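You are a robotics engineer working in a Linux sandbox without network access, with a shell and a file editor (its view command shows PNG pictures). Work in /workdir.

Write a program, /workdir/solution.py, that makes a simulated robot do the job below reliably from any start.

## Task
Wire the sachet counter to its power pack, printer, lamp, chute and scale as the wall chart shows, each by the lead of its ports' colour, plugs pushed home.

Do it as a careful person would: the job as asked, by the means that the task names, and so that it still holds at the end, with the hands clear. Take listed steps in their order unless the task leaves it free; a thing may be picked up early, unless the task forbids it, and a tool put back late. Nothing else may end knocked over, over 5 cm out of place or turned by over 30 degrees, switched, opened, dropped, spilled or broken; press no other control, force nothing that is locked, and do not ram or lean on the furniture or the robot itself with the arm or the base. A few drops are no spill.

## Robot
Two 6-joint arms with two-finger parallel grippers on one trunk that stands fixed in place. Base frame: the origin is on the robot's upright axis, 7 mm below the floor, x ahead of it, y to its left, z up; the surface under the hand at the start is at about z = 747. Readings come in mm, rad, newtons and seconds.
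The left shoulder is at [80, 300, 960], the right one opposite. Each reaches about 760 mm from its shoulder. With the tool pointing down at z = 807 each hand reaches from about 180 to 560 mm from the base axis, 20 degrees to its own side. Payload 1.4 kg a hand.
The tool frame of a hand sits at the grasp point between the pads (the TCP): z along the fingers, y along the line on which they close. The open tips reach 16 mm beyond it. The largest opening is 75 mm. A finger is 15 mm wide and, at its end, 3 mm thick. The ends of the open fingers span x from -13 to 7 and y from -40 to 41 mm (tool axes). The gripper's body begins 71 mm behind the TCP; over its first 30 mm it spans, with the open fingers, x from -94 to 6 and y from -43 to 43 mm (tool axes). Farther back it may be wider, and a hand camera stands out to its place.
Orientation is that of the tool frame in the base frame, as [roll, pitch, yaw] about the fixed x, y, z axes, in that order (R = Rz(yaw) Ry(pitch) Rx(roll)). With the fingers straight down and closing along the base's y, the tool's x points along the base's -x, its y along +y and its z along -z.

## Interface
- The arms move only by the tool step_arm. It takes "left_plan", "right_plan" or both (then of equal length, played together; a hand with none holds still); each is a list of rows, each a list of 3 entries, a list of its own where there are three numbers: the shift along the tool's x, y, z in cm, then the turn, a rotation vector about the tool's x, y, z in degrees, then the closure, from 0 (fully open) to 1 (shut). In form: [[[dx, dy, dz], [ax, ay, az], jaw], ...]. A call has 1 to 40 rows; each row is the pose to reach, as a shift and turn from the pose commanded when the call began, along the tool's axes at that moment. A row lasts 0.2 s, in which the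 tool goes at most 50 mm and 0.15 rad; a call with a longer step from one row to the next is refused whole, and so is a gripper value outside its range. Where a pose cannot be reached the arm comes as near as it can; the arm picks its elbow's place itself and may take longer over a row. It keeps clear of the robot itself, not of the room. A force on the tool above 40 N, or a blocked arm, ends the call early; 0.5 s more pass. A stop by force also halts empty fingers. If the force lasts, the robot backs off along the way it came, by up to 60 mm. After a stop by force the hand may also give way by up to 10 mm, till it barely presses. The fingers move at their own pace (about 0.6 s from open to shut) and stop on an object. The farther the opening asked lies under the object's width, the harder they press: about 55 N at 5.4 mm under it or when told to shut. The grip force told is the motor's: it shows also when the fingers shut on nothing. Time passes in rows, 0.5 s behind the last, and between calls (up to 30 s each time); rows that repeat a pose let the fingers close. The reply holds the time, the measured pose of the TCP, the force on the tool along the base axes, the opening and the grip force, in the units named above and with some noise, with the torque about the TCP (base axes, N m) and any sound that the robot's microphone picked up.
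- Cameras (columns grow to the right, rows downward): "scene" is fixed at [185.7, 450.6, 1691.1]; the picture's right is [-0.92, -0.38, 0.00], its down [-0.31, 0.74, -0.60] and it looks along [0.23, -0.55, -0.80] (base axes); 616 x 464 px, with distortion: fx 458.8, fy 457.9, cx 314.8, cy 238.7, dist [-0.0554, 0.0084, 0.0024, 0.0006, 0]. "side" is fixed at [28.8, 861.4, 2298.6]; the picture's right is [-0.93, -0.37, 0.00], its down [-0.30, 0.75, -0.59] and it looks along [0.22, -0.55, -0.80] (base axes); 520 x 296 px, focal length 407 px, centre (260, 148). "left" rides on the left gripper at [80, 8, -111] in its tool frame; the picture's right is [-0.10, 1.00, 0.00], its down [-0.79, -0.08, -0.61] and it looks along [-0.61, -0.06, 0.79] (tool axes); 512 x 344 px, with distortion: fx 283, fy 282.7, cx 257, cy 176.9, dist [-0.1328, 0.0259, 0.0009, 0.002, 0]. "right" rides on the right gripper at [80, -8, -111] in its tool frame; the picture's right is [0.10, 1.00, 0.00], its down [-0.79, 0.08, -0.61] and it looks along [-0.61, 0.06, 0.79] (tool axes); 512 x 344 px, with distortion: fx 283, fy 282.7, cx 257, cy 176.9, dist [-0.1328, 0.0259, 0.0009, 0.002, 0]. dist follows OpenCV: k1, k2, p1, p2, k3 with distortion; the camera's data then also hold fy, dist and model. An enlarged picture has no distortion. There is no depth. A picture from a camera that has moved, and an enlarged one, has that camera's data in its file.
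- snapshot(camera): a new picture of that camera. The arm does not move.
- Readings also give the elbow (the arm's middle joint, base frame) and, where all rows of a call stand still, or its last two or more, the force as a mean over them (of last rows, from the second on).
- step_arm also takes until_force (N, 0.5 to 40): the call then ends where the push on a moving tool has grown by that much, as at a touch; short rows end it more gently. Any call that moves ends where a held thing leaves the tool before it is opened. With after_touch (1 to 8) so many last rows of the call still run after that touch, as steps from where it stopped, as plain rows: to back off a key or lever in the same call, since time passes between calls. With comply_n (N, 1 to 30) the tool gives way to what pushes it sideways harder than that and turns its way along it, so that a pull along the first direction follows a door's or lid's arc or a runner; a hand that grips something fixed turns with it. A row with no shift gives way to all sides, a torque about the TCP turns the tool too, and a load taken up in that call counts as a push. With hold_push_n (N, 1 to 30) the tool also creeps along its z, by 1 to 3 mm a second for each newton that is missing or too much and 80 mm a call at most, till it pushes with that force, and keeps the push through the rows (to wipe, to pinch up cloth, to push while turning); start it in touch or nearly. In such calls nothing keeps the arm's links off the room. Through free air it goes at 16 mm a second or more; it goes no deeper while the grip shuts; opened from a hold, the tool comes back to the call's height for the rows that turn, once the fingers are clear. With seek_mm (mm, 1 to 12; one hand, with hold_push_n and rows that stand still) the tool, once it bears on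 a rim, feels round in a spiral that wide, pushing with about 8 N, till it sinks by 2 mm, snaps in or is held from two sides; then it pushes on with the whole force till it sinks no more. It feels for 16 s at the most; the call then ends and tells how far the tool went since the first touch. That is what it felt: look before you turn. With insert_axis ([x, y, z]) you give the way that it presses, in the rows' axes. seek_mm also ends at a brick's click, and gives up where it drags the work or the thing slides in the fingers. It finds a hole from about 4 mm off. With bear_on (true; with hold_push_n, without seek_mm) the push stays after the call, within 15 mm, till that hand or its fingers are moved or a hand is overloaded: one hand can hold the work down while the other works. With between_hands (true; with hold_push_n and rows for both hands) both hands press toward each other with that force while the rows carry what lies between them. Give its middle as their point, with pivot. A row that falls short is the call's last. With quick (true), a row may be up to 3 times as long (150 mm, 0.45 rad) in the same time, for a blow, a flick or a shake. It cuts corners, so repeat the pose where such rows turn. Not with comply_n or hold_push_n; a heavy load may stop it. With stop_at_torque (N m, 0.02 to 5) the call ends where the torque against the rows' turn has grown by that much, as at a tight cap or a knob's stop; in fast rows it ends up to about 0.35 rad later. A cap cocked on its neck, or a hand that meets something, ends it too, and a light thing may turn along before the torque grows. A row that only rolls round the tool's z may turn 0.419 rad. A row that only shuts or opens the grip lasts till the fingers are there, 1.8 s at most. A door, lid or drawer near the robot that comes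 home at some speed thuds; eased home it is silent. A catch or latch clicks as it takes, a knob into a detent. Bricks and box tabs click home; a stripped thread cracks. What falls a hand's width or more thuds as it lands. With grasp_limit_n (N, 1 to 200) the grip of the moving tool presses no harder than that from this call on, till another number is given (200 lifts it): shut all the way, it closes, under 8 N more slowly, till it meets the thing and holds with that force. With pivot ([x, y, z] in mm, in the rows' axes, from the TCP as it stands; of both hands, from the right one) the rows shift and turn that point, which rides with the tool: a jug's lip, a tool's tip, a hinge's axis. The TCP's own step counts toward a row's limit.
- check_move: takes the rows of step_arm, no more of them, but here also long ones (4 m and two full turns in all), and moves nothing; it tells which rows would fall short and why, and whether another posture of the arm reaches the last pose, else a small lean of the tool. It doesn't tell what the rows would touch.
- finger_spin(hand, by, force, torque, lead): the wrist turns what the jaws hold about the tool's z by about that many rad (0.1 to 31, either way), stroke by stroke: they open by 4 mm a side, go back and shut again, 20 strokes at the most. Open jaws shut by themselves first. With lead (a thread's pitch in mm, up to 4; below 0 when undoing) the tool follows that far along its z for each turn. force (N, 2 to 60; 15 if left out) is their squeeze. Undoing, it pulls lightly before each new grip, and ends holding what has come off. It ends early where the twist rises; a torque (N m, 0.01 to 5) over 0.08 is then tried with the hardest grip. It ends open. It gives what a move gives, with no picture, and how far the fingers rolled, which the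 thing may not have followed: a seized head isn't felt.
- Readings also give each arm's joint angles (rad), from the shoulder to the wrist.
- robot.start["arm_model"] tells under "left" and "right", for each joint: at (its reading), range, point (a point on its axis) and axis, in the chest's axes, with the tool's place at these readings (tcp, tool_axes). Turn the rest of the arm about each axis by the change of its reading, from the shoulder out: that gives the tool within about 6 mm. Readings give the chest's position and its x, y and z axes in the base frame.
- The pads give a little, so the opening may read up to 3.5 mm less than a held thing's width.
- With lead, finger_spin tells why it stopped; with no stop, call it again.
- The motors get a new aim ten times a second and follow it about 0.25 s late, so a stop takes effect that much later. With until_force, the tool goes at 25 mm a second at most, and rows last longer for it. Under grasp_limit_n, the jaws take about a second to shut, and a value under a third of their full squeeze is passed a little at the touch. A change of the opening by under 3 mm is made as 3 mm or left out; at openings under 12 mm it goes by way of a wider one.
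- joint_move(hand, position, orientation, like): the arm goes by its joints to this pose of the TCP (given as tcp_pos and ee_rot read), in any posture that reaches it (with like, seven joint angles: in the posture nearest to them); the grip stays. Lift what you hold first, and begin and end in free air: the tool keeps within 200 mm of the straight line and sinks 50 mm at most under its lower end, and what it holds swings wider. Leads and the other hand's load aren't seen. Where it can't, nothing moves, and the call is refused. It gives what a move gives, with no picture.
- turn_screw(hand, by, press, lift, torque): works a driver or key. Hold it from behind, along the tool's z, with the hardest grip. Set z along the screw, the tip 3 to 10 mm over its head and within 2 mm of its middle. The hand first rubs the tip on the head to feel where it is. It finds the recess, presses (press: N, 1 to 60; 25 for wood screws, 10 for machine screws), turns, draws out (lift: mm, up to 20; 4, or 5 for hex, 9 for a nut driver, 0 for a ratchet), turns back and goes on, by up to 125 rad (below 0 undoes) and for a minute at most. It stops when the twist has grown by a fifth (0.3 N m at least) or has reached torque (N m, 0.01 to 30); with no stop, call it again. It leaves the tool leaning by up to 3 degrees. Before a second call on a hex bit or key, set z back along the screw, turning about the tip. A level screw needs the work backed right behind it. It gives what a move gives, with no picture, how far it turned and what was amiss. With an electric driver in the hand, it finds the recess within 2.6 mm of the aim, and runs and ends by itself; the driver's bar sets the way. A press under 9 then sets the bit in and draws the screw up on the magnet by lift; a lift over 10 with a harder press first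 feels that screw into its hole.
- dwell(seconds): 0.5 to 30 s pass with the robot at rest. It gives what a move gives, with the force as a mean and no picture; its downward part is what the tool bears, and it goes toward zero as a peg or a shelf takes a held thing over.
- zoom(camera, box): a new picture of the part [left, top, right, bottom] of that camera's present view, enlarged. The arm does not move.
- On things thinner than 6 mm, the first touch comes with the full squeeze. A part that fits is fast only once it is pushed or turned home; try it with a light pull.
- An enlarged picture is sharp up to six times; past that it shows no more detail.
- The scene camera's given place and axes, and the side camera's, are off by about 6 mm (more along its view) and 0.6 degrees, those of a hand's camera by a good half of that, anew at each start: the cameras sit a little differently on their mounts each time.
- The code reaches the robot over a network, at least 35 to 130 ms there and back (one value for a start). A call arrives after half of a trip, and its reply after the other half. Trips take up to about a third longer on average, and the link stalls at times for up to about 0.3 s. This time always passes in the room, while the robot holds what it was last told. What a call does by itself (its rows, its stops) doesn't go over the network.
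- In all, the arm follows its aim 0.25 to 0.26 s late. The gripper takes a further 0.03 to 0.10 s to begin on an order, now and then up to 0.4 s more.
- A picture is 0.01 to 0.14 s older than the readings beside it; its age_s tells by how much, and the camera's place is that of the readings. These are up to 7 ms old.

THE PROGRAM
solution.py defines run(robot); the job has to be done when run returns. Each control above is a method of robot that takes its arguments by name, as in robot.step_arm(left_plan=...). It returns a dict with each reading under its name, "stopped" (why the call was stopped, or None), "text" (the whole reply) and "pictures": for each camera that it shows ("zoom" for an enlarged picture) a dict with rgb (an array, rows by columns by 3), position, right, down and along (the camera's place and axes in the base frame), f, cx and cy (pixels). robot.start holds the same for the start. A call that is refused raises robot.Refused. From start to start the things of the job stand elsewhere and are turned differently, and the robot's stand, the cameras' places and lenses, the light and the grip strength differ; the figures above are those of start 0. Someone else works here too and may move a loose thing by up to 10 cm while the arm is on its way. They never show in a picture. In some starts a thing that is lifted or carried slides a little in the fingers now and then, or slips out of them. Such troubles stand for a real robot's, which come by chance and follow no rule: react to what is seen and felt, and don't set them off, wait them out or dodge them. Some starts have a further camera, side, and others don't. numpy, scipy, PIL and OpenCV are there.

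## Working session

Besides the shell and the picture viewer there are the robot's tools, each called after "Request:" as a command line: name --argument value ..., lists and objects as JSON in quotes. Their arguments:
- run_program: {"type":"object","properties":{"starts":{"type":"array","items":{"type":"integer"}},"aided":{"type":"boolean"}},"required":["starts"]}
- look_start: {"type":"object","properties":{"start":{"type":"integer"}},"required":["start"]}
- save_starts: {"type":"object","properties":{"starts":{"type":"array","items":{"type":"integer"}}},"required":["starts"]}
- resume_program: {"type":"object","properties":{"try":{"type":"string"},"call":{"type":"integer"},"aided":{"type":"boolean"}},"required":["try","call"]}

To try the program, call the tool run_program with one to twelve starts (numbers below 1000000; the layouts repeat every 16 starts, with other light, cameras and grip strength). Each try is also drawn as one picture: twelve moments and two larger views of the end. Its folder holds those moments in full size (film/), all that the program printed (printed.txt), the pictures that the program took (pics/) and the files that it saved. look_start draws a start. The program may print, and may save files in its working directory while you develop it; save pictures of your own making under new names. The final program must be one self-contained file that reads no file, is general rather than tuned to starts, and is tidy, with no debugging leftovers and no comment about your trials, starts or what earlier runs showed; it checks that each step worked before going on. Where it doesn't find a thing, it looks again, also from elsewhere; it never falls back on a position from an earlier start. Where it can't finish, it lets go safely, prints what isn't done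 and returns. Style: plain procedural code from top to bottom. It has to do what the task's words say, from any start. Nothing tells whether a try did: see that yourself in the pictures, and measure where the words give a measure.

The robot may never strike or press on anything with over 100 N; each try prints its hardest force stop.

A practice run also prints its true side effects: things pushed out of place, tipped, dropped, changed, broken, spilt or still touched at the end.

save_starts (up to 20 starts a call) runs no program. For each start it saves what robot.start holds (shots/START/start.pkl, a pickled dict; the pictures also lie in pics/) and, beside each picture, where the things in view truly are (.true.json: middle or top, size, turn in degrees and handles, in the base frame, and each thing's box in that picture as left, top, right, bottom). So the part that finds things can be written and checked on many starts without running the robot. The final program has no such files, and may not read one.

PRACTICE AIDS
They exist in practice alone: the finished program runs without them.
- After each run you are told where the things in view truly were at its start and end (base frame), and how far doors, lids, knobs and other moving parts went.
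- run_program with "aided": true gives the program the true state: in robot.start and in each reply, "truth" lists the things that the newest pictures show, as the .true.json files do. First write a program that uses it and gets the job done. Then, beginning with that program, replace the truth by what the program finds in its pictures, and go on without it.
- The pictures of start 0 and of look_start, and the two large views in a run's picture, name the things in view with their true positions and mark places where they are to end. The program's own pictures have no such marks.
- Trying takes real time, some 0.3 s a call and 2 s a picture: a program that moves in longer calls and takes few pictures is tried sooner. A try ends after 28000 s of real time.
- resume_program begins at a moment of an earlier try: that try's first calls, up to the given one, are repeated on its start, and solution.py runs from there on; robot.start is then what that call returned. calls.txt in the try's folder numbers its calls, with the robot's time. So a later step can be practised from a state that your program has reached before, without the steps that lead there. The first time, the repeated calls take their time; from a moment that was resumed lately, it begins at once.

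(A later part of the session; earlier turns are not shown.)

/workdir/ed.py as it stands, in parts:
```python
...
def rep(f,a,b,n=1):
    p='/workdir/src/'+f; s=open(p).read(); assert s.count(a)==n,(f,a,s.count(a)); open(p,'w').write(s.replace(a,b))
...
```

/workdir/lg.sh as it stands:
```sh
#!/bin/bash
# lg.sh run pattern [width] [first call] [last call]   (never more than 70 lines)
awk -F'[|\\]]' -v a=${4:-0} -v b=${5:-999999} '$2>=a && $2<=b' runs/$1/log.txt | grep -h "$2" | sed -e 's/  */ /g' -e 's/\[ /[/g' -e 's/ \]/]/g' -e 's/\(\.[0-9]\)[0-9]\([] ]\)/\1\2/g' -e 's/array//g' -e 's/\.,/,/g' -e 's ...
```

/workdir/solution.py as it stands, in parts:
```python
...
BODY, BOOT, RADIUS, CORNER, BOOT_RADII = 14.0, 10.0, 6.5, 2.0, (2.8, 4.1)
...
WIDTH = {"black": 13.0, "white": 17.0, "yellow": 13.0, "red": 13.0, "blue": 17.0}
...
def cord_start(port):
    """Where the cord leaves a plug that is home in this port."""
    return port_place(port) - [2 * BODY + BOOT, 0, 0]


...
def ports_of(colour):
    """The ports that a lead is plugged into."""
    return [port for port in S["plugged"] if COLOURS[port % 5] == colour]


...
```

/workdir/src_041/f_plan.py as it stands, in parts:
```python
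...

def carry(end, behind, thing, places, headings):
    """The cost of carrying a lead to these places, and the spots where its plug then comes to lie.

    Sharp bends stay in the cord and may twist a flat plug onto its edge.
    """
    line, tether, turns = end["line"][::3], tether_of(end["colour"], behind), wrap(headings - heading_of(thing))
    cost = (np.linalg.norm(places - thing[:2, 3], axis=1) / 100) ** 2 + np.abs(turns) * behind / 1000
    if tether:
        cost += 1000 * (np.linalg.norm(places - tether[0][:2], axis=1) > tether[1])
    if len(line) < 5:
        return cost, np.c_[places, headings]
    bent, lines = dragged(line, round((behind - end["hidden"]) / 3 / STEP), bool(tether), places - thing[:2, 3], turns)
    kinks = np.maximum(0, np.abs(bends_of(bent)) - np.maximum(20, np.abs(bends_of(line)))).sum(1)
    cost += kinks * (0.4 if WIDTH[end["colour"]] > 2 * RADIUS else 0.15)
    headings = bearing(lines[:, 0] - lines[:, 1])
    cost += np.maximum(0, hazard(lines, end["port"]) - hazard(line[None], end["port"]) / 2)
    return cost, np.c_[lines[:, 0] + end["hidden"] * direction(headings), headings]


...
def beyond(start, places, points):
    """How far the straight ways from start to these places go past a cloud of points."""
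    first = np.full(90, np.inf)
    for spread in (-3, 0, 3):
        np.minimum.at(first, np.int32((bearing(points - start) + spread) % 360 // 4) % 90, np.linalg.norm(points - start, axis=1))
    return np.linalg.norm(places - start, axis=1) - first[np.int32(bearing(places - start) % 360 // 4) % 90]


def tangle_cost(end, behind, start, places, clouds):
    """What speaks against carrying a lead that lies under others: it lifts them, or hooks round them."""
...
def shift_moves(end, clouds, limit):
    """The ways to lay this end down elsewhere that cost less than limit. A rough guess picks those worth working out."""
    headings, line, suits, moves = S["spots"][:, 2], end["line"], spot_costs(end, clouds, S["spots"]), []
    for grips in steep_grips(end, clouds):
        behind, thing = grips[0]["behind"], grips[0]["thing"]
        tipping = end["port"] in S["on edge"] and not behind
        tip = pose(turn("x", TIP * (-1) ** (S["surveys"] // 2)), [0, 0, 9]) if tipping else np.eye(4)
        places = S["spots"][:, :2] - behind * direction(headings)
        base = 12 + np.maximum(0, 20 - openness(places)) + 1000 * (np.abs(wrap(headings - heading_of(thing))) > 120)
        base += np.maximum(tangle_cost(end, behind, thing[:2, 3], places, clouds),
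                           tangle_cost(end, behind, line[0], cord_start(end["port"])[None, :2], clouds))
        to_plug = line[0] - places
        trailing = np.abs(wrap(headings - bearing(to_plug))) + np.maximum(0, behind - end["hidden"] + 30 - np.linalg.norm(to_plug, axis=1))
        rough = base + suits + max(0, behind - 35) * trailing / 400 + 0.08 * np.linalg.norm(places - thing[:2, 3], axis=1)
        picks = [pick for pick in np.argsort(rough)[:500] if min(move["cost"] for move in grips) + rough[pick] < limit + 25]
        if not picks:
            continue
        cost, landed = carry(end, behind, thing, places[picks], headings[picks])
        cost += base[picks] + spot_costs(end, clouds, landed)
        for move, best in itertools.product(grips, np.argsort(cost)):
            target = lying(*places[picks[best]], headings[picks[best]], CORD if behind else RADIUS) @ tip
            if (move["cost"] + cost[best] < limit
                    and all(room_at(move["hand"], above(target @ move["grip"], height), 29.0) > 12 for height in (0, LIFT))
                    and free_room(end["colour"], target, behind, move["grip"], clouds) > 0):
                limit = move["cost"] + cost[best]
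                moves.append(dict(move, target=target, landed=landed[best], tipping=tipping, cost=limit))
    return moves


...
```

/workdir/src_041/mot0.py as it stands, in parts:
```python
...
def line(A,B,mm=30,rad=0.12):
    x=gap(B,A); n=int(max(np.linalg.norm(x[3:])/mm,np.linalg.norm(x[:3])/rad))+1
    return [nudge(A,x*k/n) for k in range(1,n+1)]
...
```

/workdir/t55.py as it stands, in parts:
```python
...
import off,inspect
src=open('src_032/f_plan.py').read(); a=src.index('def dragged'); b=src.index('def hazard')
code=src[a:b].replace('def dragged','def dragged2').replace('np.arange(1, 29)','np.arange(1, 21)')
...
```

```bash
cd /workdir && cat t46.py; echo ------; cat t57.py; echo -----; cat ed.py; echo ----; cat src/dev.py
```

```text
# planner on cached surveys: run:n,n or run:lo-hi
from off import *
import time
QUIET[0]=os.environ.get('V')!='1'; ims=[]
for a in sys.argv[1:]:
    folder,ns=a.split(':'); D=pickle.load(open(f'cache/{folder}.pkl','rb')); pick=[]
    for part in ns.split(','):
        lo,hi=(list(map(int,part.split('-')))*2)[:2]; pick+=[d for d in D if lo<=d['n']<=hi]
    S.clear(); S.update(D[0]['S']); plan_spots(); keep={k:S[k] for k in ('spots','handy')}
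    for d in pick:
        S.clear(); S.update(d['S']); S.update(keep); S['on edge']={int(x) for x in os.environ.get('EDGE','')}; S['surveys']=2*int(os.environ.get('TIPPED',0)); t=time.time(); crossings=lambda e,L,C:e['over']
        import off; off.crossings=crossings
        if os.environ.get('FRESH'): S['tried']=S['tried'][-1:]
        m=next_move(d['ends'],None,d['clouds']); t=time.time()-t
        im=np.full((320,900,3),150,np.uint8); px=lambda p:np.int32(np.c_[400-p[:,1],-p[:,0]])
        yy,xx=np.mgrid[:320,:900]; im[to_edge(np.dstack([-yy,400-xx]))<0]=60
        for c,rgb in zip(COLOURS,[(0,0,0),(255,255,255),(0,220,255),(0,0,255),(255,60,0)]):
            for p in px(d['clouds'][c]): cv2.circle(im,tuple(map(int,p)),1,rgb,-1)
        txt='%s:%d %.0fs '%(folder[2]+'/'+folder[9:],d['n'],t)
        if m:
            txt+='%s %s%d b%d c%d'%(m['hand'][0],m['colour'][:3],m['port'],m['behind'],m['cost']-m['turn'])
            T=m['target'] if m['target'] is not None else lying(*cord_start(m['port'])[:2],0)
            l=dragged(m['line'][::3],round((m['behind']-m['hidden'])/15),bool(ports_of(m['colour'])),(T-m['thing'])[None,:2,3],wrap(np.array([heading_of(T)-heading_of(m["thing"])])))[1][0]
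            cv2.polylines(im,[px(l)],False,(0,255,0),3); cv2.circle(im,tuple(map(int,px(l)[0])),8,(0,255,0),-1)
            p,q=px(np.array([m['thing'][:2,3],T[:2,3]])); cv2.arrowedLine(im,tuple(map(int,p)),tuple(map(int,q)),(255,0,255),3)
        cv2.putText(im,txt,(4,310),0,1,(0,255,255),2); im[-2:]=0; im[:,-2:]=0; ims.append(im)
while len(ims)%4: ims.append(ims[0]*0)
cv2.imwrite('v/m.png',cv2.resize(np.vstack([np.hstack(ims[i:i+4]) for i in range(0,len(ims),4)]),None,fx=0.42,fy=0.42,interpolation=cv2.INTER_AREA))
------
from off import *
for f in sorted(glob.glob('cache/02[348]*')+glob.glob('cache/0[34]*')):
    D=pickle.load(open(f,'rb'))
    for i,d in enumerate(D[:-1]):
        m=d['move']
        if not m or not m['ok'] or m['target'] is None or d['S'].get('on edge') or m['colour'] not in('blue','white') or i>22: continue
        S.clear(); S.update(d['S'])
        e=[e for e in d['ends'] if e['port']==m['port']]
        if not e: continue
        e=e[0]
        b=[beyond(m['thing'][:2],m['target'][None,:2],d['clouds'][o][:,:2])[0] for o,a in e['over'].items() if len(ports_of(o))==2 and a.max()>m['behind']]
        if b and max(b)>-30:
            after=''.join(('P' if x['move']['target'] is None else 's')+('' if x['move']['ok'] else '!') for x in D[i+1:] if x['move'] and x['move']['port']==m['port'])
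            print(f[6:-4],d['n'],m['colour'],len(ports_of(m['colour'])),m['behind'],round(max(b)),after[:14])
-----
import re
def rep(f,a,b,n=1):
    p='/workdir/src/'+f; s=open(p).read(); assert s.count(a)==n,(f,a,s.count(a)); open(p,'w').write(s.replace(a,b))
def fn(f,name,new):
    """replace a whole top-level function"""
    p='/workdir/src/'+f; s=open(p).read(); m=re.search(r'^def %s\(.*?(?=^(def |# ----|class )|\Z)'%name,s,re.S|re.M); assert m,name
    open(p,'w').write(s[:m.start()]+(new.strip('\n')+'\n\n\n' if new.strip() else '')+s[m.end():])
----
import pickle, time, os
np.set_printoptions(precision=2, suppress=True, linewidth=200, legacy="1.25")
DEV = {"n": 0, "log": None}
def dev_print(*a):
    if DEV["log"] is None: DEV["log"] = open("log.txt", "a")
    print("[%s|%d]" % (S["reply"].get("t"), DEV["n"]), *[round(float(x), 2) if isinstance(x, (float, np.floating)) else x for x in a], file=DEV["log"], flush=True)
def dev_state():
    return {k: v for k, v in S.items() if k not in ("robot", "lens", "map")}
def dev_reply(r):
    DEV["n"] += 1
    extra = [l for l in r["text"].split("\n") if not l.startswith(("left_", "right_", "t:", "chest", "left joints", "right joints", "stops so far", "hardest"))]
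    if extra: dev_print("   >>", extra)
    with open("replies.pkl", "ab") as f: pickle.dump((DEV["n"], dict(S["aim"]), {k: v for k, v in r.items() if k not in ("pictures", "text")}), f)
def dev_picture(hand, picture):
    DEV["n"] += 1
    if not os.path.exists("lens.pkl"): pickle.dump(S["lens"], open("lens.pkl", "wb"))
    st = dev_state(); st["reply"] = {k: v for k, v in S["reply"].items() if k not in ("pictures", "text")}
    with open("shots.pkl", "ab") as f: pickle.dump((DEV["n"], hand, {k: v for k, v in picture.items() if k != "rgb"}, st), f)
def dev_truth(colour, near=None):
    ts = [t for t in S["reply"].get("truth") or [] if t["name"] == colour + " plug"]
    out = []
    for t in ts:
        heading = t["yaw"] + 90 - np.degrees(S["cal"][0])
        p = apply(inv(bench_in_base(S["cal"])), t["centre"]) - (PIN[colour] - BOOT) / 2 * np.array([np.cos(np.radians(heading)), np.sin(np.radians(heading)), 0])
        out.append(np.r_[p, wrap(heading), t["tilt"]])
    if near is not None and out: return min(out, key=lambda o: np.linalg.norm(o[:2] - near[:2]))
    return out
def dev_save(name, rgb):
    os.makedirs("dbg", exist_ok=True)
    cv2.imwrite("dbg/%04d_%s.jpg" % (DEV["n"], name), np.clip(rgb, 0, 255).astype(np.uint8)[:, :, ::-1], [cv2.IMWRITE_JPEG_QUALITY, 92])
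def dev_map_image(views, clouds, plugs=(), lines=(), marks=()):
    grid = map_grid(); a = np.zeros(grid.shape); best = np.zeros(grid.shape[:2])
    for view in views:
        shade, ground, seen, _ = top_view(view, grid)
        w = np.minimum(cv2.distanceTransform(np.uint8(seen), cv2.DIST_L2, 3), 30) / np.linalg.norm(grid - view["camera"][:3, 3], axis=2) ** 2
        a[w > best] = np.clip(120 * np.exp(shade - ground), 0, 255)[w > best]; best = np.maximum(best, w)
    b = np.ascontiguousarray(np.full(a.shape, 110.0) * (best > 0)[..., None]); a = np.ascontiguousarray(a)
    px = lambda p: np.round(np.asarray(p)[..., :2] - MAP_CORNER).astype(np.int32)
    for c, rgb in zip(COLOURS, [(0, 0, 0), (255, 255, 255), (255, 220, 0), (255, 0, 0), (0, 60, 255)]):
        for p in px(clouds[c]): b[max(p[1] - 1, 0):p[1] + 1, max(p[0] - 1, 0):p[0] + 1] = rgb
    for line in lines: cv2.polylines(b, [px(line)], False, (0, 255, 255), 1)
    shape = [[-16, 11, 0], [16, 11, 0], [30, 0, 0], [16, -11, 0], [-16, -11, 0]]
    for p in plugs: cv2.polylines(a, [px(apply(p, shape))], True, (0, 255, 0), 1)
    for p in marks: cv2.polylines(a, [px(apply(p, 0.7 * np.array(shape)))], True, (255, 0, 255), 2)
    return [np.ascontiguousarray(i.transpose(1, 0, 2)[::-1, ::-1]).astype(np.uint8) for i in (a, b)]
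def dev_resume(robot, folder, n):
    with open("/workdir/runs/%s/shots.pkl" % folder, "rb") as f:
        while True:
            k, hand, pic, st = pickle.load(f)
            if k > n: break
    assert k == n + 1
    S.clear(); S.update(st); S["robot"] = robot; S["reply"] = robot.start; DEV["n"] = n
    if isinstance(S["snapped"], set): S["snapped"] = dict.fromkeys(S["snapped"], 5.0)
    S["lens"] = pickle.load(open("/workdir/runs/%s/lens.pkl" % folder, "rb"))
def dev_overlay(view, colour, plugs):
    im = view["image"]; im = np.clip(255 * (im / np.percentile(im, 99)) ** 0.7, 0, 255).astype(np.uint8).copy()
    for plug, rgb in zip(plugs, [(0, 255, 0), (255, 0, 255)]):
        for p in project(view, view["camera"], apply(plug, plug_edges(colour, apply(inv(plug), view["camera"][:3, 3])).mean(0))):
            cv2.circle(im, tuple(int(round(x * 16)) for x in p), 16, rgb, -1, cv2.LINE_AA, 4)
    return im[::-1, ::-1].copy()
def dev_fit(views, colour, guess, plug, match):
    dev_print("  fit", colour, gap(inv(guess) @ plug, np.eye(4)) * [57.3, 57.3, 57.3, 1, 1, 1], match)
    dev_save("fit", np.hstack([dev_overlay(v, colour, [plug]) for v in views]))
def dev_check(hand, path, text):
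    DEV["n"] += 1
    if "fall short" in text or DEV["n"] < 14: dev_print("   check", text[:200], [int(clearance(hand, q, 17)) for q in path])
def dev_move(views, clouds, ends, move):
    marks = [] if move is None else [move["thing"]] + ([move["target"]] if move["target"] is not None else [])
    if move: dev_print("MOVE", move["hand"], move["colour"], move["port"], "behind", move["behind"], [np.r_[m[:2, 3], heading_of(m)].round() for m in marks], "grip", np.round(move["grip"][:3, 2], 1), round(move["cost"]), "s%d" % move["skew"] if move.get("skew") else "")
    DEV["map"] = np.hstack(dev_map_image(views, clouds, [e["plug"] for e in ends if e["plug"] is not None], [e["line"] for e in ends], marks + ([lying(*move["landed"])] if move and move["behind"] else [])))
    dev_save("map", DEV["map"])

import builtins
def print(*a, **k):
    first = a[0] if a and isinstance(a[0], str) else ""
    if first == "Setback:": DEV["setbacks"] = DEV.get("setbacks", 0) + 1
    elif not first.startswith("Not done") and "plugs are home" not in first: builtins.print(*a, **k)
def dev_end(home):
    builtins.print("home", len(home), "plugged", len(S["plugged"]), "setbacks", DEV.get("setbacks", 0))
```

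```bash
cd /workdir && python3 - <<'E'
from ed import *
rep('f_plan.py','''                           tangle_cost(end, behind, line[0], cord_start(end["port"])[None, :2], clouds))
''','''                           tangle_cost(end, behind, line[0], cord_start(end["port"])[None, :2], clouds))
        for other, along in end["over"].items():
            if is_flat(end["colour"]) and ports_of(end["colour"]) and len(ports_of(other)) == 2 and 0 < behind < along.max():
                base += 40 * np.clip(1 + beyond(thing[:2, 3], places, clouds[other][:, :2]) / 25, 0, 1)
''')
rep('f_plan.py','''(0.4 if WIDTH[end["colour"]] > 2 * RADIUS else 0.15)''','''(0.4 if is_flat(end["colour"]) else 0.15)''')
rep('f_plan.py','''def carry(end, behind''','''def is_flat(colour):
    return WIDTH[colour] > 2 * RADIUS


def carry(end, behind''')
E
grep -n "2 \* RADIUS" src/[a-f]_*.py | cut -c1-170; cat src/[a-f]_*.py src/dev.py > solution.py; python3 lint.py; cat off.py | head -30; time python3 t46.py 041_start3005:526 024_start43:586 028_start24:813 032_start215:781 032_start213:513 028_start22:653 028_start37:444 028_start75:835
```

```text
src/e_grip.py:79:    least, most = (WIDTH[colour] - 3.5, WIDTH[colour] + 1) if flat else (2 * RADIUS - 3.5, 2 * WIDTH[colour] - 12)
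src/e_grip.py:101:    if not move["behind"] and 2 * RADIUS - 3.5 < S["reply"][hand + "_width"] < WIDTH[move["colour"]] - 3.5:
src/e_grip.py:187:        if S["snaps"] or S["reply"]["stopped"] or S["reply"][hand + "_width"] < 2 * RADIUS - 3.5:
src/f_plan.py:116:    return WIDTH[colour] > 2 * RADIUS
unused {'time'}
# offline helpers
import glob,pickle,sys,os
os.environ["OMP_NUM_THREADS"]=os.environ["OPENBLAS_NUM_THREADS"]="1"
os.system("rm -f /workdir/v/m.png")
for f in sorted(glob.glob('/workdir/src/[a-g]_*.py'))+['/workdir/src/dev.py']: exec(open(f).read())
from mont import mont
QUIET=[False]
def dev_print(*a):
    if not QUIET[0]: print(*[round(float(x),2) if isinstance(x,(float,np.floating)) else x for x in a])
def dev_save(*a): pass
def unp(path):
    L=[]
    with open(path,'rb') as f:
        try:
            while True: L.append(pickle.load(f))
        except EOFError: pass
    return L
def shots(folder):
    L=unp(f'/workdir/runs/{folder}/shots.pkl'); files=sorted(glob.glob(f'/workdir/runs/{folder}/pics/*_zoom.png'),key=lambda f:int(os.path.basename(f).split('_')[0]))
    return [(*l,f) for l,f in zip(L,files[-len(L):])]
def load(shot):
    n,hand,pic,st,f=shot
    S.clear(); S['plugged']=[]; S['sighted']=[]; S['on edge']=set(); S['tipped']=0; S['edge']=np.array([0,0,999.]); S.update(st); pic=dict(pic); pic['rgb']=cv2.imread(f)[:,:,::-1]
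    v=make_view(hand,pic); v['n']=n; v['file']=f
    return v
real	0m24.371s
user	0m23.895s
sys	0m0.425s
```

View /workdir/v/m.png

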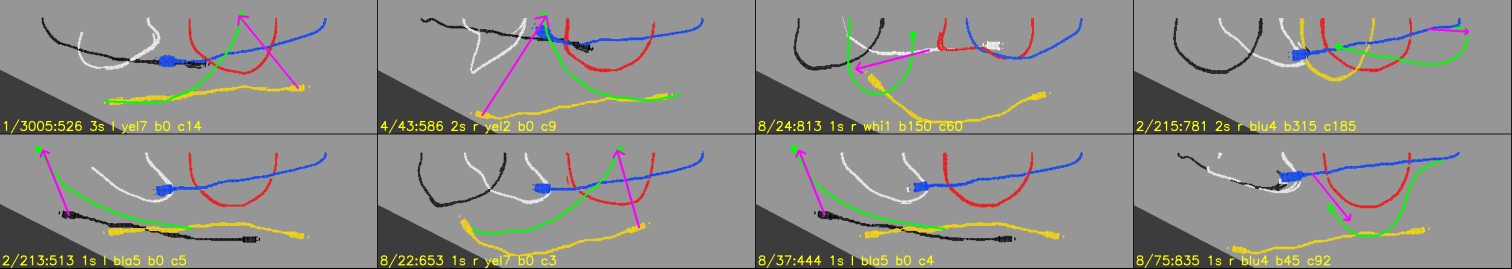

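```bash
cd /workdir && python3 t57.py; sed -n 1,75p src/a_base.py
```

```text
023_start13 854 blue 1 135.0 176 P
023_start5 716 blue 1 165.0 209 ss!sP
023_start5 832 blue 1 105.0 24 P
023_start6 611 blue 1 0.0 61 P
023_start7 654 blue 0 75.0 76 sP
023_start7 691 blue 0 0.0 98 P
023_start9 432 blue 1 0.0 59 P
023_start9 939 white 0 0.0 67 ssP
024_start43 586 blue 1 180.0 99 sP!P!sP!sP!s!P
024_start43 733 blue 1 0.0 54 P!sP!s!P!sP!sP
028_start22 653 blue 1 165.0 85 P
028_start23 571 blue 0 60.0 85 sP
028_start24 484 white 0 45.0 -19 P
028_start24 573 blue 0 75.0 25 s!s!sP
028_start24 813 white 1 180.0 64 P!sssP
028_start28 472 white 1 270.0 136 ssP
028_start28 648 blue 0 75.0 -27 P
028_start31 681 blue 1 135.0 31 P!P
028_start37 444 blue 1 165.0 63 ssP
028_start37 482 blue 1 105.0 21 sP
028_start37 519 blue 1 45.0 25 P
028_start41 364 blue 1 0.0 61 P
028_start75 523 white 1 75.0 -30 P
028_start75 835 blue 1 165.0 75 sP!ssP
031_start200 491 white 0 75.0 -21 P
031_start201 363 blue 1 0.0 59 P
031_start204 640 white 1 210.0 137 sP
031_start204 813 blue 0 150.0 71 sP
031_start210 763 blue 1 0.0 56 sP
032_start212 551 blue 1 0.0 99 P
032_start213 513 blue 1 150.0 66 P
032_start214 506 white 1 60.0 -30 P
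032_start214 657 blue 1 150.0 64 P
032_start215 653 blue 0 60.0 50 sP
032_start215 781 blue 1 225.0 37 ssP!sP!ssP!ssP
041_start2996 476 blue 0 0.0 67 P
041_start2996 563 blue 1 0.0 62 ssP
041_start2999 531 blue 0 60.0 62 sssP
041_start2999 604 blue 0 0.0 90 sP
041_start3000 770 white 1 165.0 -21 P
041_start3004 476 blue 0 45.0 66 P
041_start3004 651 white 1 165.0 -2 sP
041_start3005 526 blue 1 135.0 26 P!P!ssssP!ssss
041_start3005 662 blue 1 75.0 -20 ssP!ssssssssss
041_start3005 702 blue 1 120.0 92 sP!sssssssssss
041_start3005 737 blue 1 60.0 -10 P!sssssssssssP
041_start3015 553 blue 0 90.0 84 sP
"""Wires the sachet counter to its five devices, each by the lead of its ports' colour.

Lengths are in mm. Most poses are given in the bench frame: its origin is the counter's middle
port, x points into the devices, y to the left and z up. The joint readings are some degrees
off, so both arms are first calibrated against the port plates, and every grasp and every
insertion is then guided by the hand's own camera.
"""
import itertools

import cv2
import numpy as np
from scipy.interpolate import NearestNDInterpolator
from scipy.ndimage import uniform_filter
from scipy.optimize import least_squares
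from scipy.sparse.csgraph import dijkstra
from scipy.spatial import cKDTree
from scipy.spatial.distance import cdist
from scipy.spatial.transform import Rotation
from scipy.special import ndtr

# The robot.
SIDE = {"left": 1.0, "right": -1.0}
UPPER_ARM, FOREARM, WRIST_LINK, FOREARM_BEND = 264.0, 252.24, 74.0, 0.24017
WRIST = np.array([-44.0, 0.0, -166.3])
JOINT_MIN = np.array([-2.583, -1.535, 0.45, -1.535, 0.035, -2.059])
JOINT_MAX = np.array([3.019, 2.059, 3.054, 1.535, 3.106, 2.059])
FRICTION = np.array([0.0045, 0.013, 0.011, 0.012, 0.009, 0.008])  # lag of each joint, rad
STIFFNESS = np.array([80.0, 80.0, 80.0, 10.0, 10.0, 10.0]) * 1000  # of each joint, N mm / rad
GIVE = np.array([0.15, 0.07, 0.07, 0.02, 0.02, 0.02])  # the share of that bending which the readings miss
STRAIN = 0.42  # a joint that stays farther from its aim counts as blocked, rad
OPEN, EMPTY = 75.0, 0.6
FINGER_TIP = (6.0, 1.85, 15.6)  # x, y beyond the pad, z
FINGER = [(16, -5, 3), (-3, -26, 8), (-30, -58, 20), (-50, -94, 28), (-65, -94, 28)]  # z, x, thickness
TRUNK_FRONT, TRUNK_MIDDLE, TRUNK_HALF = 156.0, 821.0, 37.0  # the shelf that carries the arms
WIDE = (40, 0, 472, 290)

# The devices.
COLOURS = ["black", "white", "yellow", "red", "blue"]  # the chart's order, left to right on the counter
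DEVICES = ["power pack", "printer", "lamp", "chute", "scale"]
PORT_PITCH = 50.0
PLATE = 14.35  # half the side of a port's plate
HOLE = {"black": (3.7, 3.7, 3.7), "white": (7.0, 3.15, 0.3), "yellow": (2.6, 2.6, 2.6),
        "red": (2.6, 2.6, 2.6), "blue": (6.8, 5.0, 0.3)}  # half width, half height, corner radius
HUE = {"yellow": 47, "red": 2, "blue": 222}
TABLE = -40.0
WEIGHTS = (-40.0, 42.0)  # the check weights stand beyond this x, and this far left of the power pack's port
MAP_CORNER = np.array([-310.0, -540.0])

# The plugs, in a frame at the middle of the body with x towards the pin.
BODY, BOOT, RADIUS, CORNER, BOOT_RADII = 14.0, 10.0, 6.5, 2.0, (2.8, 4.1)
PIN_SECTION = {"black": (2.75, 2.75, 2.75), "white": (6.1, 2.25, 0.3), "yellow": (1.75, 1.75, 1.75),
               "red": (1.75, 1.75, 1.75), "blue": (5.9, 4.1, 0.3)}
PIN = {"black": 10.0, "white": 9.0, "yellow": 14.0, "red": 14.0, "blue": 13.0}
WIDTH = {"black": 13.0, "white": 17.0, "yellow": 13.0, "red": 13.0, "blue": 17.0}
CONTRAST = {"black": 1.0, "white": 0.32, "yellow": 1.1, "red": 1.0, "blue": 0.8}  # against the table, as a log ratio
CORD = 2.0  # radius
LEAD = 425.0  # from plug to plug
HANG = 190.0  # the length over which a plugged cord comes down to the table
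STEP = 5.0
SPRING, SET, PLUG_DRAG = 6000.0, 0.7, 13.0  # a cord's stiffness, the share of its bends that stays, a plug's friction
LEAN = 42.0  # the hand's pitch for plugging in: less, and it meets the counter; more, the table
TIPS = np.array([2.0, 0.0, 14.0])
KNUCKLE = np.array([-92.0, 0.0, -71.0])  # the part of the hand that comes nearest to the counter
LIFT = 62.0
TIP = 1.15  # how far a flat plug that stands on its edge is rolled, rad
MOVES = 60  # at most
PUSHES = [(5, 0), (9, 0), (13, 0), (17, 0), (20, 0), (20, 0.045), (20, -0.045), (21, 0), (22, 0), (27, 0)]  # N, lean in rad
OUT_AFTER_SNAP, OUT_AFTER_POP = 5.0, 1.8  # how far out a plug that is home may seem; less once some plug was heard to come out
SKEWS = (0, 12, -12, 24, -24)  # how far the hand may be turned from a plug, which the closing fingers bring into line
TILTS = [(0, 0), (15, 0), (-15, 0), (30, 0), (0, 12), (0, -12), (0, 22), (0, -22), (20, 22), (20, -22)]  # pitch, roll

# The calibration vector: the bench's yaw and place, each port's y and, for each hand, six
# joint offsets, the turn of its camera and the play of its first joint.
PORT_Y = 4
HAND_AT = {"left": 14, "right": 24}
```

```bash
cd /workdir && cp src_041/f_plan.py src/f_plan.py && cat res.sh && sed -n 75,349p src/a_base.py
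```

```text
#!/bin/bash
# res.sh folder n moves "python statements": build a solution that resumes
cat src/[a-f]_*.py src/dev.py > solution.py
cat >> solution.py <<F
def run(robot):
    dev_resume(robot, "$1", $2)
    $4
    for _ in range($3):
        if len(S["plugged"]) < 10: attempt(do_next_move)
    dev_end([])
F
HAND_AT = {"left": 14, "right": 24}
PRIOR = np.r_[0.5, [200.0] * 3, [0.01] * 5, [4.0] * 5, ([0.04] * 6 + [0.004] * 3 + [0.002]) * 2]

S = {}  # what is known about this run


class Trouble(Exception):
    """A step did not work."""


# ---------------------------------------------------------------- geometry

def turn(axis, angle):
    c, s = np.cos(angle), np.sin(angle)
    return np.array({"x": [[1, 0, 0], [0, c, -s], [0, s, c]],
                     "y": [[c, 0, s], [0, 1, 0], [-s, 0, c]],
                     "z": [[c, -s, 0], [s, c, 0], [0, 0, 1]]}[axis])


def pose(rotation, place):
    T = np.eye(4)
    T[:3, :3], T[:3, 3] = rotation, place
    return T


def inv(T):
    return pose(T[:3, :3].T, -T[:3, :3].T @ T[:3, 3])


def apply(T, points):
    return np.asarray(points) @ T[:3, :3].T + T[:3, 3]


def nudge(T, step):
    """T turned about its own origin by step[:3] and shifted by step[3:]."""
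    return pose(cv2.Rodrigues(np.array(step[:3], float))[0] @ T[:3, :3], T[:3, 3] + step[3:])


def gap(T, start):
    """The nudge that takes start to T."""
    return np.r_[Rotation.from_matrix(T[:3, :3] @ start[:3, :3].T).as_rotvec(), T[:3, 3] - start[:3, 3]]


def shifted(T, x=0.0, y=0.0, z=0.0):
    return pose(T[:3, :3], T[:3, 3] + [x, y, z])


def tool(heading, pitch, place):
    """A tool pose; pitch is the forward lean of the fingers from straight down. Degrees."""
    return pose(turn("z", np.radians(heading)) @ turn("y", np.pi - np.radians(pitch)), place)


def wrap(degrees):
    return (degrees + 180) % 360 - 180


def bearing(vectors):
    return np.degrees(np.arctan2(vectors[..., 1], vectors[..., 0]))


def box_distance(y, z, half_y, half_z, radius):
    u, v = np.abs(y) - half_y + radius, np.abs(z) - half_z + radius
    return np.hypot(np.maximum(u, 0), np.maximum(v, 0)) + np.minimum(np.maximum(u, v), 0) - radius


# ---------------------------------------------------------------- the arms

def forward(hand, q):
    s = SIDE[hand]
    swing = turn("z", -s * q[0])
    angles = np.array([q[1], q[1] + q[2] - FOREARM_BEND, q[1] + q[2] + q[3]])
    links = np.array([UPPER_ARM, FOREARM, WRIST_LINK])
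    wrist = swing @ [20 + links @ np.sin(angles), 0, links @ np.cos(angles)]
    R = swing @ turn("y", angles[2]) @ turn("x", -s * (q[4] - np.pi / 2)) @ turn("z", -s * q[5])
    return pose(R, wrist + [60, 300 * s, 960] - R @ WRIST)


def inverse(hand, T):
    """The joint angles for a base-frame pose; beyond the reach, the elbow comes out straight."""
    s = SIDE[hand]
    wrist = apply(T, WRIST) - [60, 300 * s, 960]
    swing = np.arctan2(wrist[1], wrist[0])
    R = turn("z", -swing) @ T[:3, :3]
    lean = np.arctan2(R[0, 2], R[2, 2]) % (2 * np.pi)
    x = np.hypot(wrist[0], wrist[1]) - 20 - WRIST_LINK * np.sin(lean)
    z = wrist[2] - WRIST_LINK * np.cos(lean)
    bend = np.arccos(np.clip((x * x + z * z - UPPER_ARM ** 2 - FOREARM ** 2) / (2 * UPPER_ARM * FOREARM), -1, 1))
    upper = np.arctan2(x, z) - np.arctan2(FOREARM * np.sin(bend), UPPER_ARM + FOREARM * np.cos(bend))
    return np.array([-s * swing, upper, bend + FOREARM_BEND, lean - upper - bend - FOREARM_BEND,
                     np.pi / 2 + s * np.arcsin(R[1, 2]), -s * np.arctan2(R[1, 0], R[1, 1])])


def joint_room(q):
    return min((q - JOINT_MIN).min(), (JOINT_MAX - q).min())


def read_pose(hand):
    reply = S["reply"]
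    return pose(Rotation.from_euler("xyz", reply[hand + "_ee_rot"]).as_matrix(), reply[hand + "_tcp_pos"])


def read_joints(hand):
    return inverse(hand, read_pose(hand))


def bench_in_base(cal):
    return pose(turn("z", cal[0]), cal[1:4])


def sag(q):
    """How far the arm's own weight bends it beyond the readings."""
    upper, fore, lean = q[1], q[1] + q[2] - FOREARM_BEND, q[1] + q[2] + q[3]
    wrist = np.sin(lean) * (1 + np.sin(q[4])) / 2 - 0.2 * np.cos(lean)
    elbow = 0.3 * wrist + np.sin(fore)
    return np.array([0, 0.0055 * (elbow + 1.5 * np.sin(upper)), 0.0055 * elbow, 0.008 * wrist, 0, 0])


def true_pose(hand, q, cal=None, slack=0.0):
    """Where the tool is in the bench frame when the joints read q."""
    cal = S["cal"] if cal is None else cal
    own = cal[HAND_AT[hand]:]
    q = q + own[:6] + sag(q)
    q[0] -= own[9] * slack
    return inv(bench_in_base(cal)) @ forward(hand, q)


def joints_for(hand, T):
    """The readings at which the tool is at the bench-frame pose T."""
    q = inverse(hand, bench_in_base(S["cal"]) @ T) - S["cal"][HAND_AT[hand]:][:6]
    return q - sag(q)


def slopes(hand, q, point):
    """How the tool turns, and how a point of it moves, with each joint."""
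    offset = pose(np.eye(3), point)
    T = true_pose(hand, q) @ offset
    return np.array([gap(true_pose(hand, q + 1e-5 * step) @ offset, T) / 1e-5 for step in np.eye(6)]).T


def here(hand):
    q = read_joints(hand)
    lag = S["aim"][hand] - q
    return true_pose(hand, q - GIVE * (lag - np.clip(lag, -FRICTION, FRICTION)), slack=S["slack"][hand])


def camera_mount(hand, cal=None):
    """The camera in the tool frame."""
    own = (S["cal"] if cal is None else cal)[HAND_AT[hand]:]
    R, tip = cv2.Rodrigues(own[6:9].copy())[0], np.array([FINGER_TIP[0], 0, FINGER_TIP[2]])
    return pose(R, tip - R @ tip) @ S["mount"][hand]


def take_reply(reply):
    before = {hand: read_joints(hand)[0] for hand in SIDE}
    S["reply"] = reply
    S["snaps"] += "snap" in reply["text"]
    if "pop" in reply["text"]:
        S["snapped"], S["suspect"] = dict.fromkeys(S["snapped"], OUT_AFTER_POP), list(S["plugged"])
    for hand in SIDE:
        moved = read_joints(hand)[0] - before[hand]
        S["slack"][hand] = np.clip(S["slack"][hand] + moved / 0.003, -1, 1)
    dev_reply(reply)  # DEV


def rows_for(hand, path):
    start, rows, spin = inv(forward(hand, S["aim"][hand])), [], np.zeros(3)
    for q in path:
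        step = gap(start @ forward(hand, q), np.eye(4))
        spin = step[:3] if step[:3] @ spin > -1 else step[:3] * (1 - 2 * np.pi / np.linalg.norm(step[:3]))
        rows.append([list(step[3:] / 10), list(np.degrees(spin)), 1 - S["opening"][hand] / OPEN])
    return rows


def play(hand, path):
    """Sends the arm through a list of joint aims; tells whether it went through them all."""
    for first in range(0, len(path), 20):
        part = path[first:first + 20]
        reply = S["robot"].step_arm(**{hand + "_plan": rows_for(hand, part)})
        S["aim"][hand] = part[-1]
        take_reply(reply)
        if S["reply"]["stopped"] or "out of reach" in S["reply"]["text"]:
            S["aim"][hand] = read_joints(hand)
            S["stopped"].add(hand)
            return False
    return True


def go(hand, path):
    if min(joint_room(q) for q in path) < -0.01 or not play(hand, path):
        raise Trouble("the %s arm did not get through" % hand)


def between(hand, q0, q1, mm=25.0, rad=0.11):
    """Rows from q0 to q1, straight in the joints."""
    count = 1
    while True:
        path = [q0 + (q1 - q0) * k / count for k in range(count + 1)]
        poses = [forward(hand, q) for q in path]
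        steps = np.array([gap(b, a) for a, b in zip(poses, poses[1:])])
        excess = max(np.linalg.norm(steps[:, 3:], axis=1).max() / mm, np.linalg.norm(steps[:, :3], axis=1).max() / rad)
        if excess <= 1:
            return path[1:]
        count = int(count * excess) + 1


def straight(hand, start, goal, mm=25.0, rad=0.11):
    """Rows along a straight line between two bench-frame poses."""
    step = gap(goal, start)
    count = int(max(np.linalg.norm(step[3:]) / mm, np.linalg.norm(step[:3]) / rad)) + 1
    return [joints_for(hand, nudge(start, step * k / count)) for k in range(1, count + 1)]


def glide(hand, goal, mm=25.0):
    go(hand, straight(hand, true_pose(hand, S["aim"][hand]), goal, mm))


def steer(hand, goal, point):
    """One move of a point of the tool to a nearby pose.

    A joint sticks until its aim is well ahead and then jumps, so each one either stays or makes
    at least that jump. How far the joints trail their aims is learnt on the way.
    """
    q, offset, weight = read_joints(hand), pose(np.eye(3), point), np.array([45, 45, 45, 1, 1, 1])
    J, miss = weight[:, None] * slopes(hand, q, point), weight * gap(goal @ offset, here(hand) @ offset)
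    scatter = (0.25 * FRICTION * np.linalg.norm(J, axis=0)) ** 2
    options = []
    for moving in list(itertools.product((0, 1), repeat=6))[1:]:
        step = np.linalg.lstsq(J * moving, miss, rcond=None)[0]
        options.append(np.sign(step) * np.maximum(np.abs(step), 0.7 * FRICTION) * moving)
    step = min(options, key=lambda step: np.sum((J @ step - miss) ** 2) + scatter @ (step != 0))
    sides, trail = ((step > 0).astype(int), np.arange(6)), S["trail"][hand]
    aim = q + step + np.sign(step) * trail[sides]
    go(hand, between(hand, S["aim"][hand], aim, max(4.0, np.linalg.norm(miss[3:]) / 5)))
    lag = np.clip((aim - read_joints(hand)) * np.sign(step), 0.3 * FRICTION, 2.2 * FRICTION)
    dev_print("    steer", (step * 1000).round(), ((read_joints(hand) - q) * 1000).round(), gap(here(hand) @ offset, goal @ offset) * [57, 57, 57, 1, 1, 1])  # DEV
    return sides, (lag - trail[sides]) * (step != 0)


def settle(hand, goal, point, within, tries=5):
    """Brings a point of the tool to its place in a nearby pose, in free air."""
    for _ in range(tries):
        if np.linalg.norm((apply(goal, point) - apply(here(hand), point)) / within) < 1:
            break
        sides, surprise = steer(hand, goal, point)
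        S["trail"][hand][sides] += 0.3 * surprise


def press(hand, T, point, force, rows=2):
    """Strains the joints so that the tool keeps the pose T while a point of it presses with a force, in N."""
    q = joints_for(hand, T)
    strain = (1 + GIVE) * (slopes(hand, q, point)[3:].T @ force) / STIFFNESS
    aim = q + strain * STRAIN / max(STRAIN, np.abs(strain).max())
    return play(hand, between(hand, S["aim"][hand], aim, 18.0) + [aim] * rows)


def press_harder(hand, force):
    """Lets the robot itself raise the push towards the devices, beyond what strained joints may give."""
    forwards = true_pose(hand, S["aim"][hand])[0, :3]
    rows = rows_for(hand, [S["aim"][hand]] * 15)
    take_reply(S["robot"].step_arm(**{hand + "_plan": rows}, hold_push_n=force, insert_axis=list(forwards)))
    if S["reply"]["stopped"]:
        S["aim"][hand] = read_joints(hand)
    S["stopped"].add(hand)


def felt_push(hand):
    return -(turn("z", -S["cal"][0]) @ S["reply"][hand + "_wrist_force"])[0]


def set_fingers(hand, opening):
    S["opening"][hand] = opening
    play(hand, [S["aim"][hand]] * 2)
    return S["reply"][hand + "_width"]
```

```bash
cd /workdir && cat mv.sh; ./mv.sh 041_start3005 1 26; ./mv.sh 032_start215 10 30;  ./mv.sh 024_start43 8 24
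```

```text
#!/bin/bash
# mv.sh run [first] [last]: the moves and setbacks, short
N=200 ./lg.sh $1 "MOVE\|TROUBLE" 130 $2 $3 | sed -e 's/ grip.*\]//' -e 's/[()]//g' -e 's/\.\]/]/g' -e 's/MOVE \(.\)[a-z]*/\1/' -e 's/behind \([0-9]*\)\(\.0\)\?/b\1/' -e 's/, /,/g' -e 's/\],\[/>/' -e 's/\[\[//' -e 's/\]\]//' -e 's/TROUBLE/!/' -e 's/the //g' -e 's/ lead does not lie as it seemed to/ MOVED/' -e 's/fingers do not hold/MISS/' | awk '/!/{k=$0; sub(/^[^!]*/,"",k); if (k!=last || k !~ /no lead/) printf " %s", k; last=k; next} {last=""; printf "\n%s", $0}' | head -${N:-45}; echo
```

```bash
cd /workdir && cat lg.sh; N=14 ./mv.sh 041_start3005 480 1200; N=10 ./mv.sh 032_start215 770 1300;  N=10 ./mv.sh 024_start43 560 1200; ./lg.sh 041_start3005 "shut" 100 500 1100; ./lg.sh 032_start215 "shut" 100 770 1200;  ./lg.sh 024_start43 "shut" 100 560 1200
```

```text
#!/bin/bash
# lg.sh run pattern [width] [first call] [last call]   (never more than 70 lines)
awk -F'[|\\]]' -v a=${4:-0} -v b=${5:-999999} '$2>=a && $2<=b' runs/$1/log.txt | grep -h "$2" | sed -e 's/  */ /g' -e 's/\[ /[/g' -e 's/ \]/]/g' -e 's/\(\.[0-9]\)[0-9]\([] ]\)/\1\2/g' -e 's/array//g' -e 's/\.,/,/g' -e 's/^\[[0-9.]*|/[/' | cut -c1-${3:-150} | head -${N:-70}

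[480] r blue 9 b0 -98,-317,-65 95 s-12
[526] l blue 4 b135 -131,-127,109>-173,-222,40 91 
[563] l blue 4 b0 -63,-95,35 1  ! blue plug is not where it was expected
[593] l blue 4 b0 -63,-95,35 29  ! blue plug is not where it was expected
[624] l blue 4 b45 -99,-121,36>-112,-200,20 38 
[662] l blue 4 b75 -92,-181,-7>-145,-210,0 42 
[702] r blue 4 b120 -131,-174,-4>-190,-310,0 50 
[737] l blue 4 b60 -72,-194,-22>-156,-199,40 58 
[775] l blue 4 b0 -61,-138,5 16  ! MISS blue lead
[815] l blue 4 b0 -61,-138,5>-90,-335,-80 102 
[859] r blue 4 b0 -84,-326,-80>-170,-285,-60 20 
[896] l blue 4 b0 -165,-315,-95>-170,-435,-40 36 
[937] r blue 4 b0 -174,-388,-85>-170,-360,-100 30 


[781] l blue 4 b225 -93,-215,96>-131,-282,100 115 
[818] r blue 4 b180 -177,-225,91>-101,-287,80 49 
[853] r blue 4 b150 -179,-259,87>-196,-433,80 51 
[894] r blue 4 b0 -189,-300,75 8  ! MISS blue lead
[931] r blue 4 b0 -191,-298,75>-210,-235,-40 20 
[972] l blue 4 b0 -201,-193,20 4  ! blue plug is not where it was expected
[1004] l blue 4 b0 -200,-194,20>-230,-85,60 28 
[1048] l blue 4 b0 -198,-131,35>-230,-310,0 26 
[1088] r blue 4 b0 -219,-320,30 20  ! MISS blue lead


[586] r blue 4 b180 -95,-163,88>-121,-337,80 87 
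[623] r blue 4 b180 -160,-301,78>-179,-362,100 45 
[660] r blue 4 b0 -89,-170,45 14 s-12 ! MISS blue lead
[696] r blue 4 b0 -77,-162,45 28  ! MISS blue lead
[733] l blue 4 b0 -79,-158,45>-170,-110,100 42 
[775] r blue 4 b0 -167,-104,90 8  ! MISS blue lead
[812] r blue 4 b0 -173,-105,90>-150,-60,-20 21 
[852] r blue 4 b0 -160,-55,40 41  ! MISS blue lead
[889] l blue 4 b0 -158,-57,40>-210,-60,140 55  ! left arm did not get through

[535] shut 1.7 0.41
[634] shut 1.8 2.09
[674] shut 1.8 -0.06
[710] shut 1.9 2.23
[747] shut 2.4 2.1
[791] shut 12.1 4.24
[829] shut 12.1 2.04
[867] shut 12.2 0.31
[909] shut 12.2 2.75
[948] shut 12.2 0.24
[985] shut 12.2 -0.78
[1025] shut 12.1 3.12
[1065] shut 11.3 1.93
[790] shut 1.8 -1.01
[826] shut 2.6 1.27
[867] shut 2.0 0.18
[907] shut 12.1 3.25
[943] shut 12.1 -0.2
[1021] shut 12.1 0.66
[1060] shut 12.1 0.52
[1100] shut 12.1 4.18
[1135] shut 12.1 -1.83
[1176] shut 2.2 -1.29
[596] shut 1.9 -1.25
[633] shut 1.9 0.66
[673] shut 11.8 3.48
[710] shut 12.1 5.85
[747] shut 12.1 -0.86
[789] shut 12.1 2.54
[824] shut 12.1 0.77
[866] shut 12.1 7.54
[900] shut 12.1 -0.36
[948] shut 12.1 1.4
[987] shut 12.1 -0.74
[1036] shut 12.1 7.84
[1074] shut 1.9 -2.86
[1146] shut 6.8 1.7
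[1182] shut 0.3 -1.75
```

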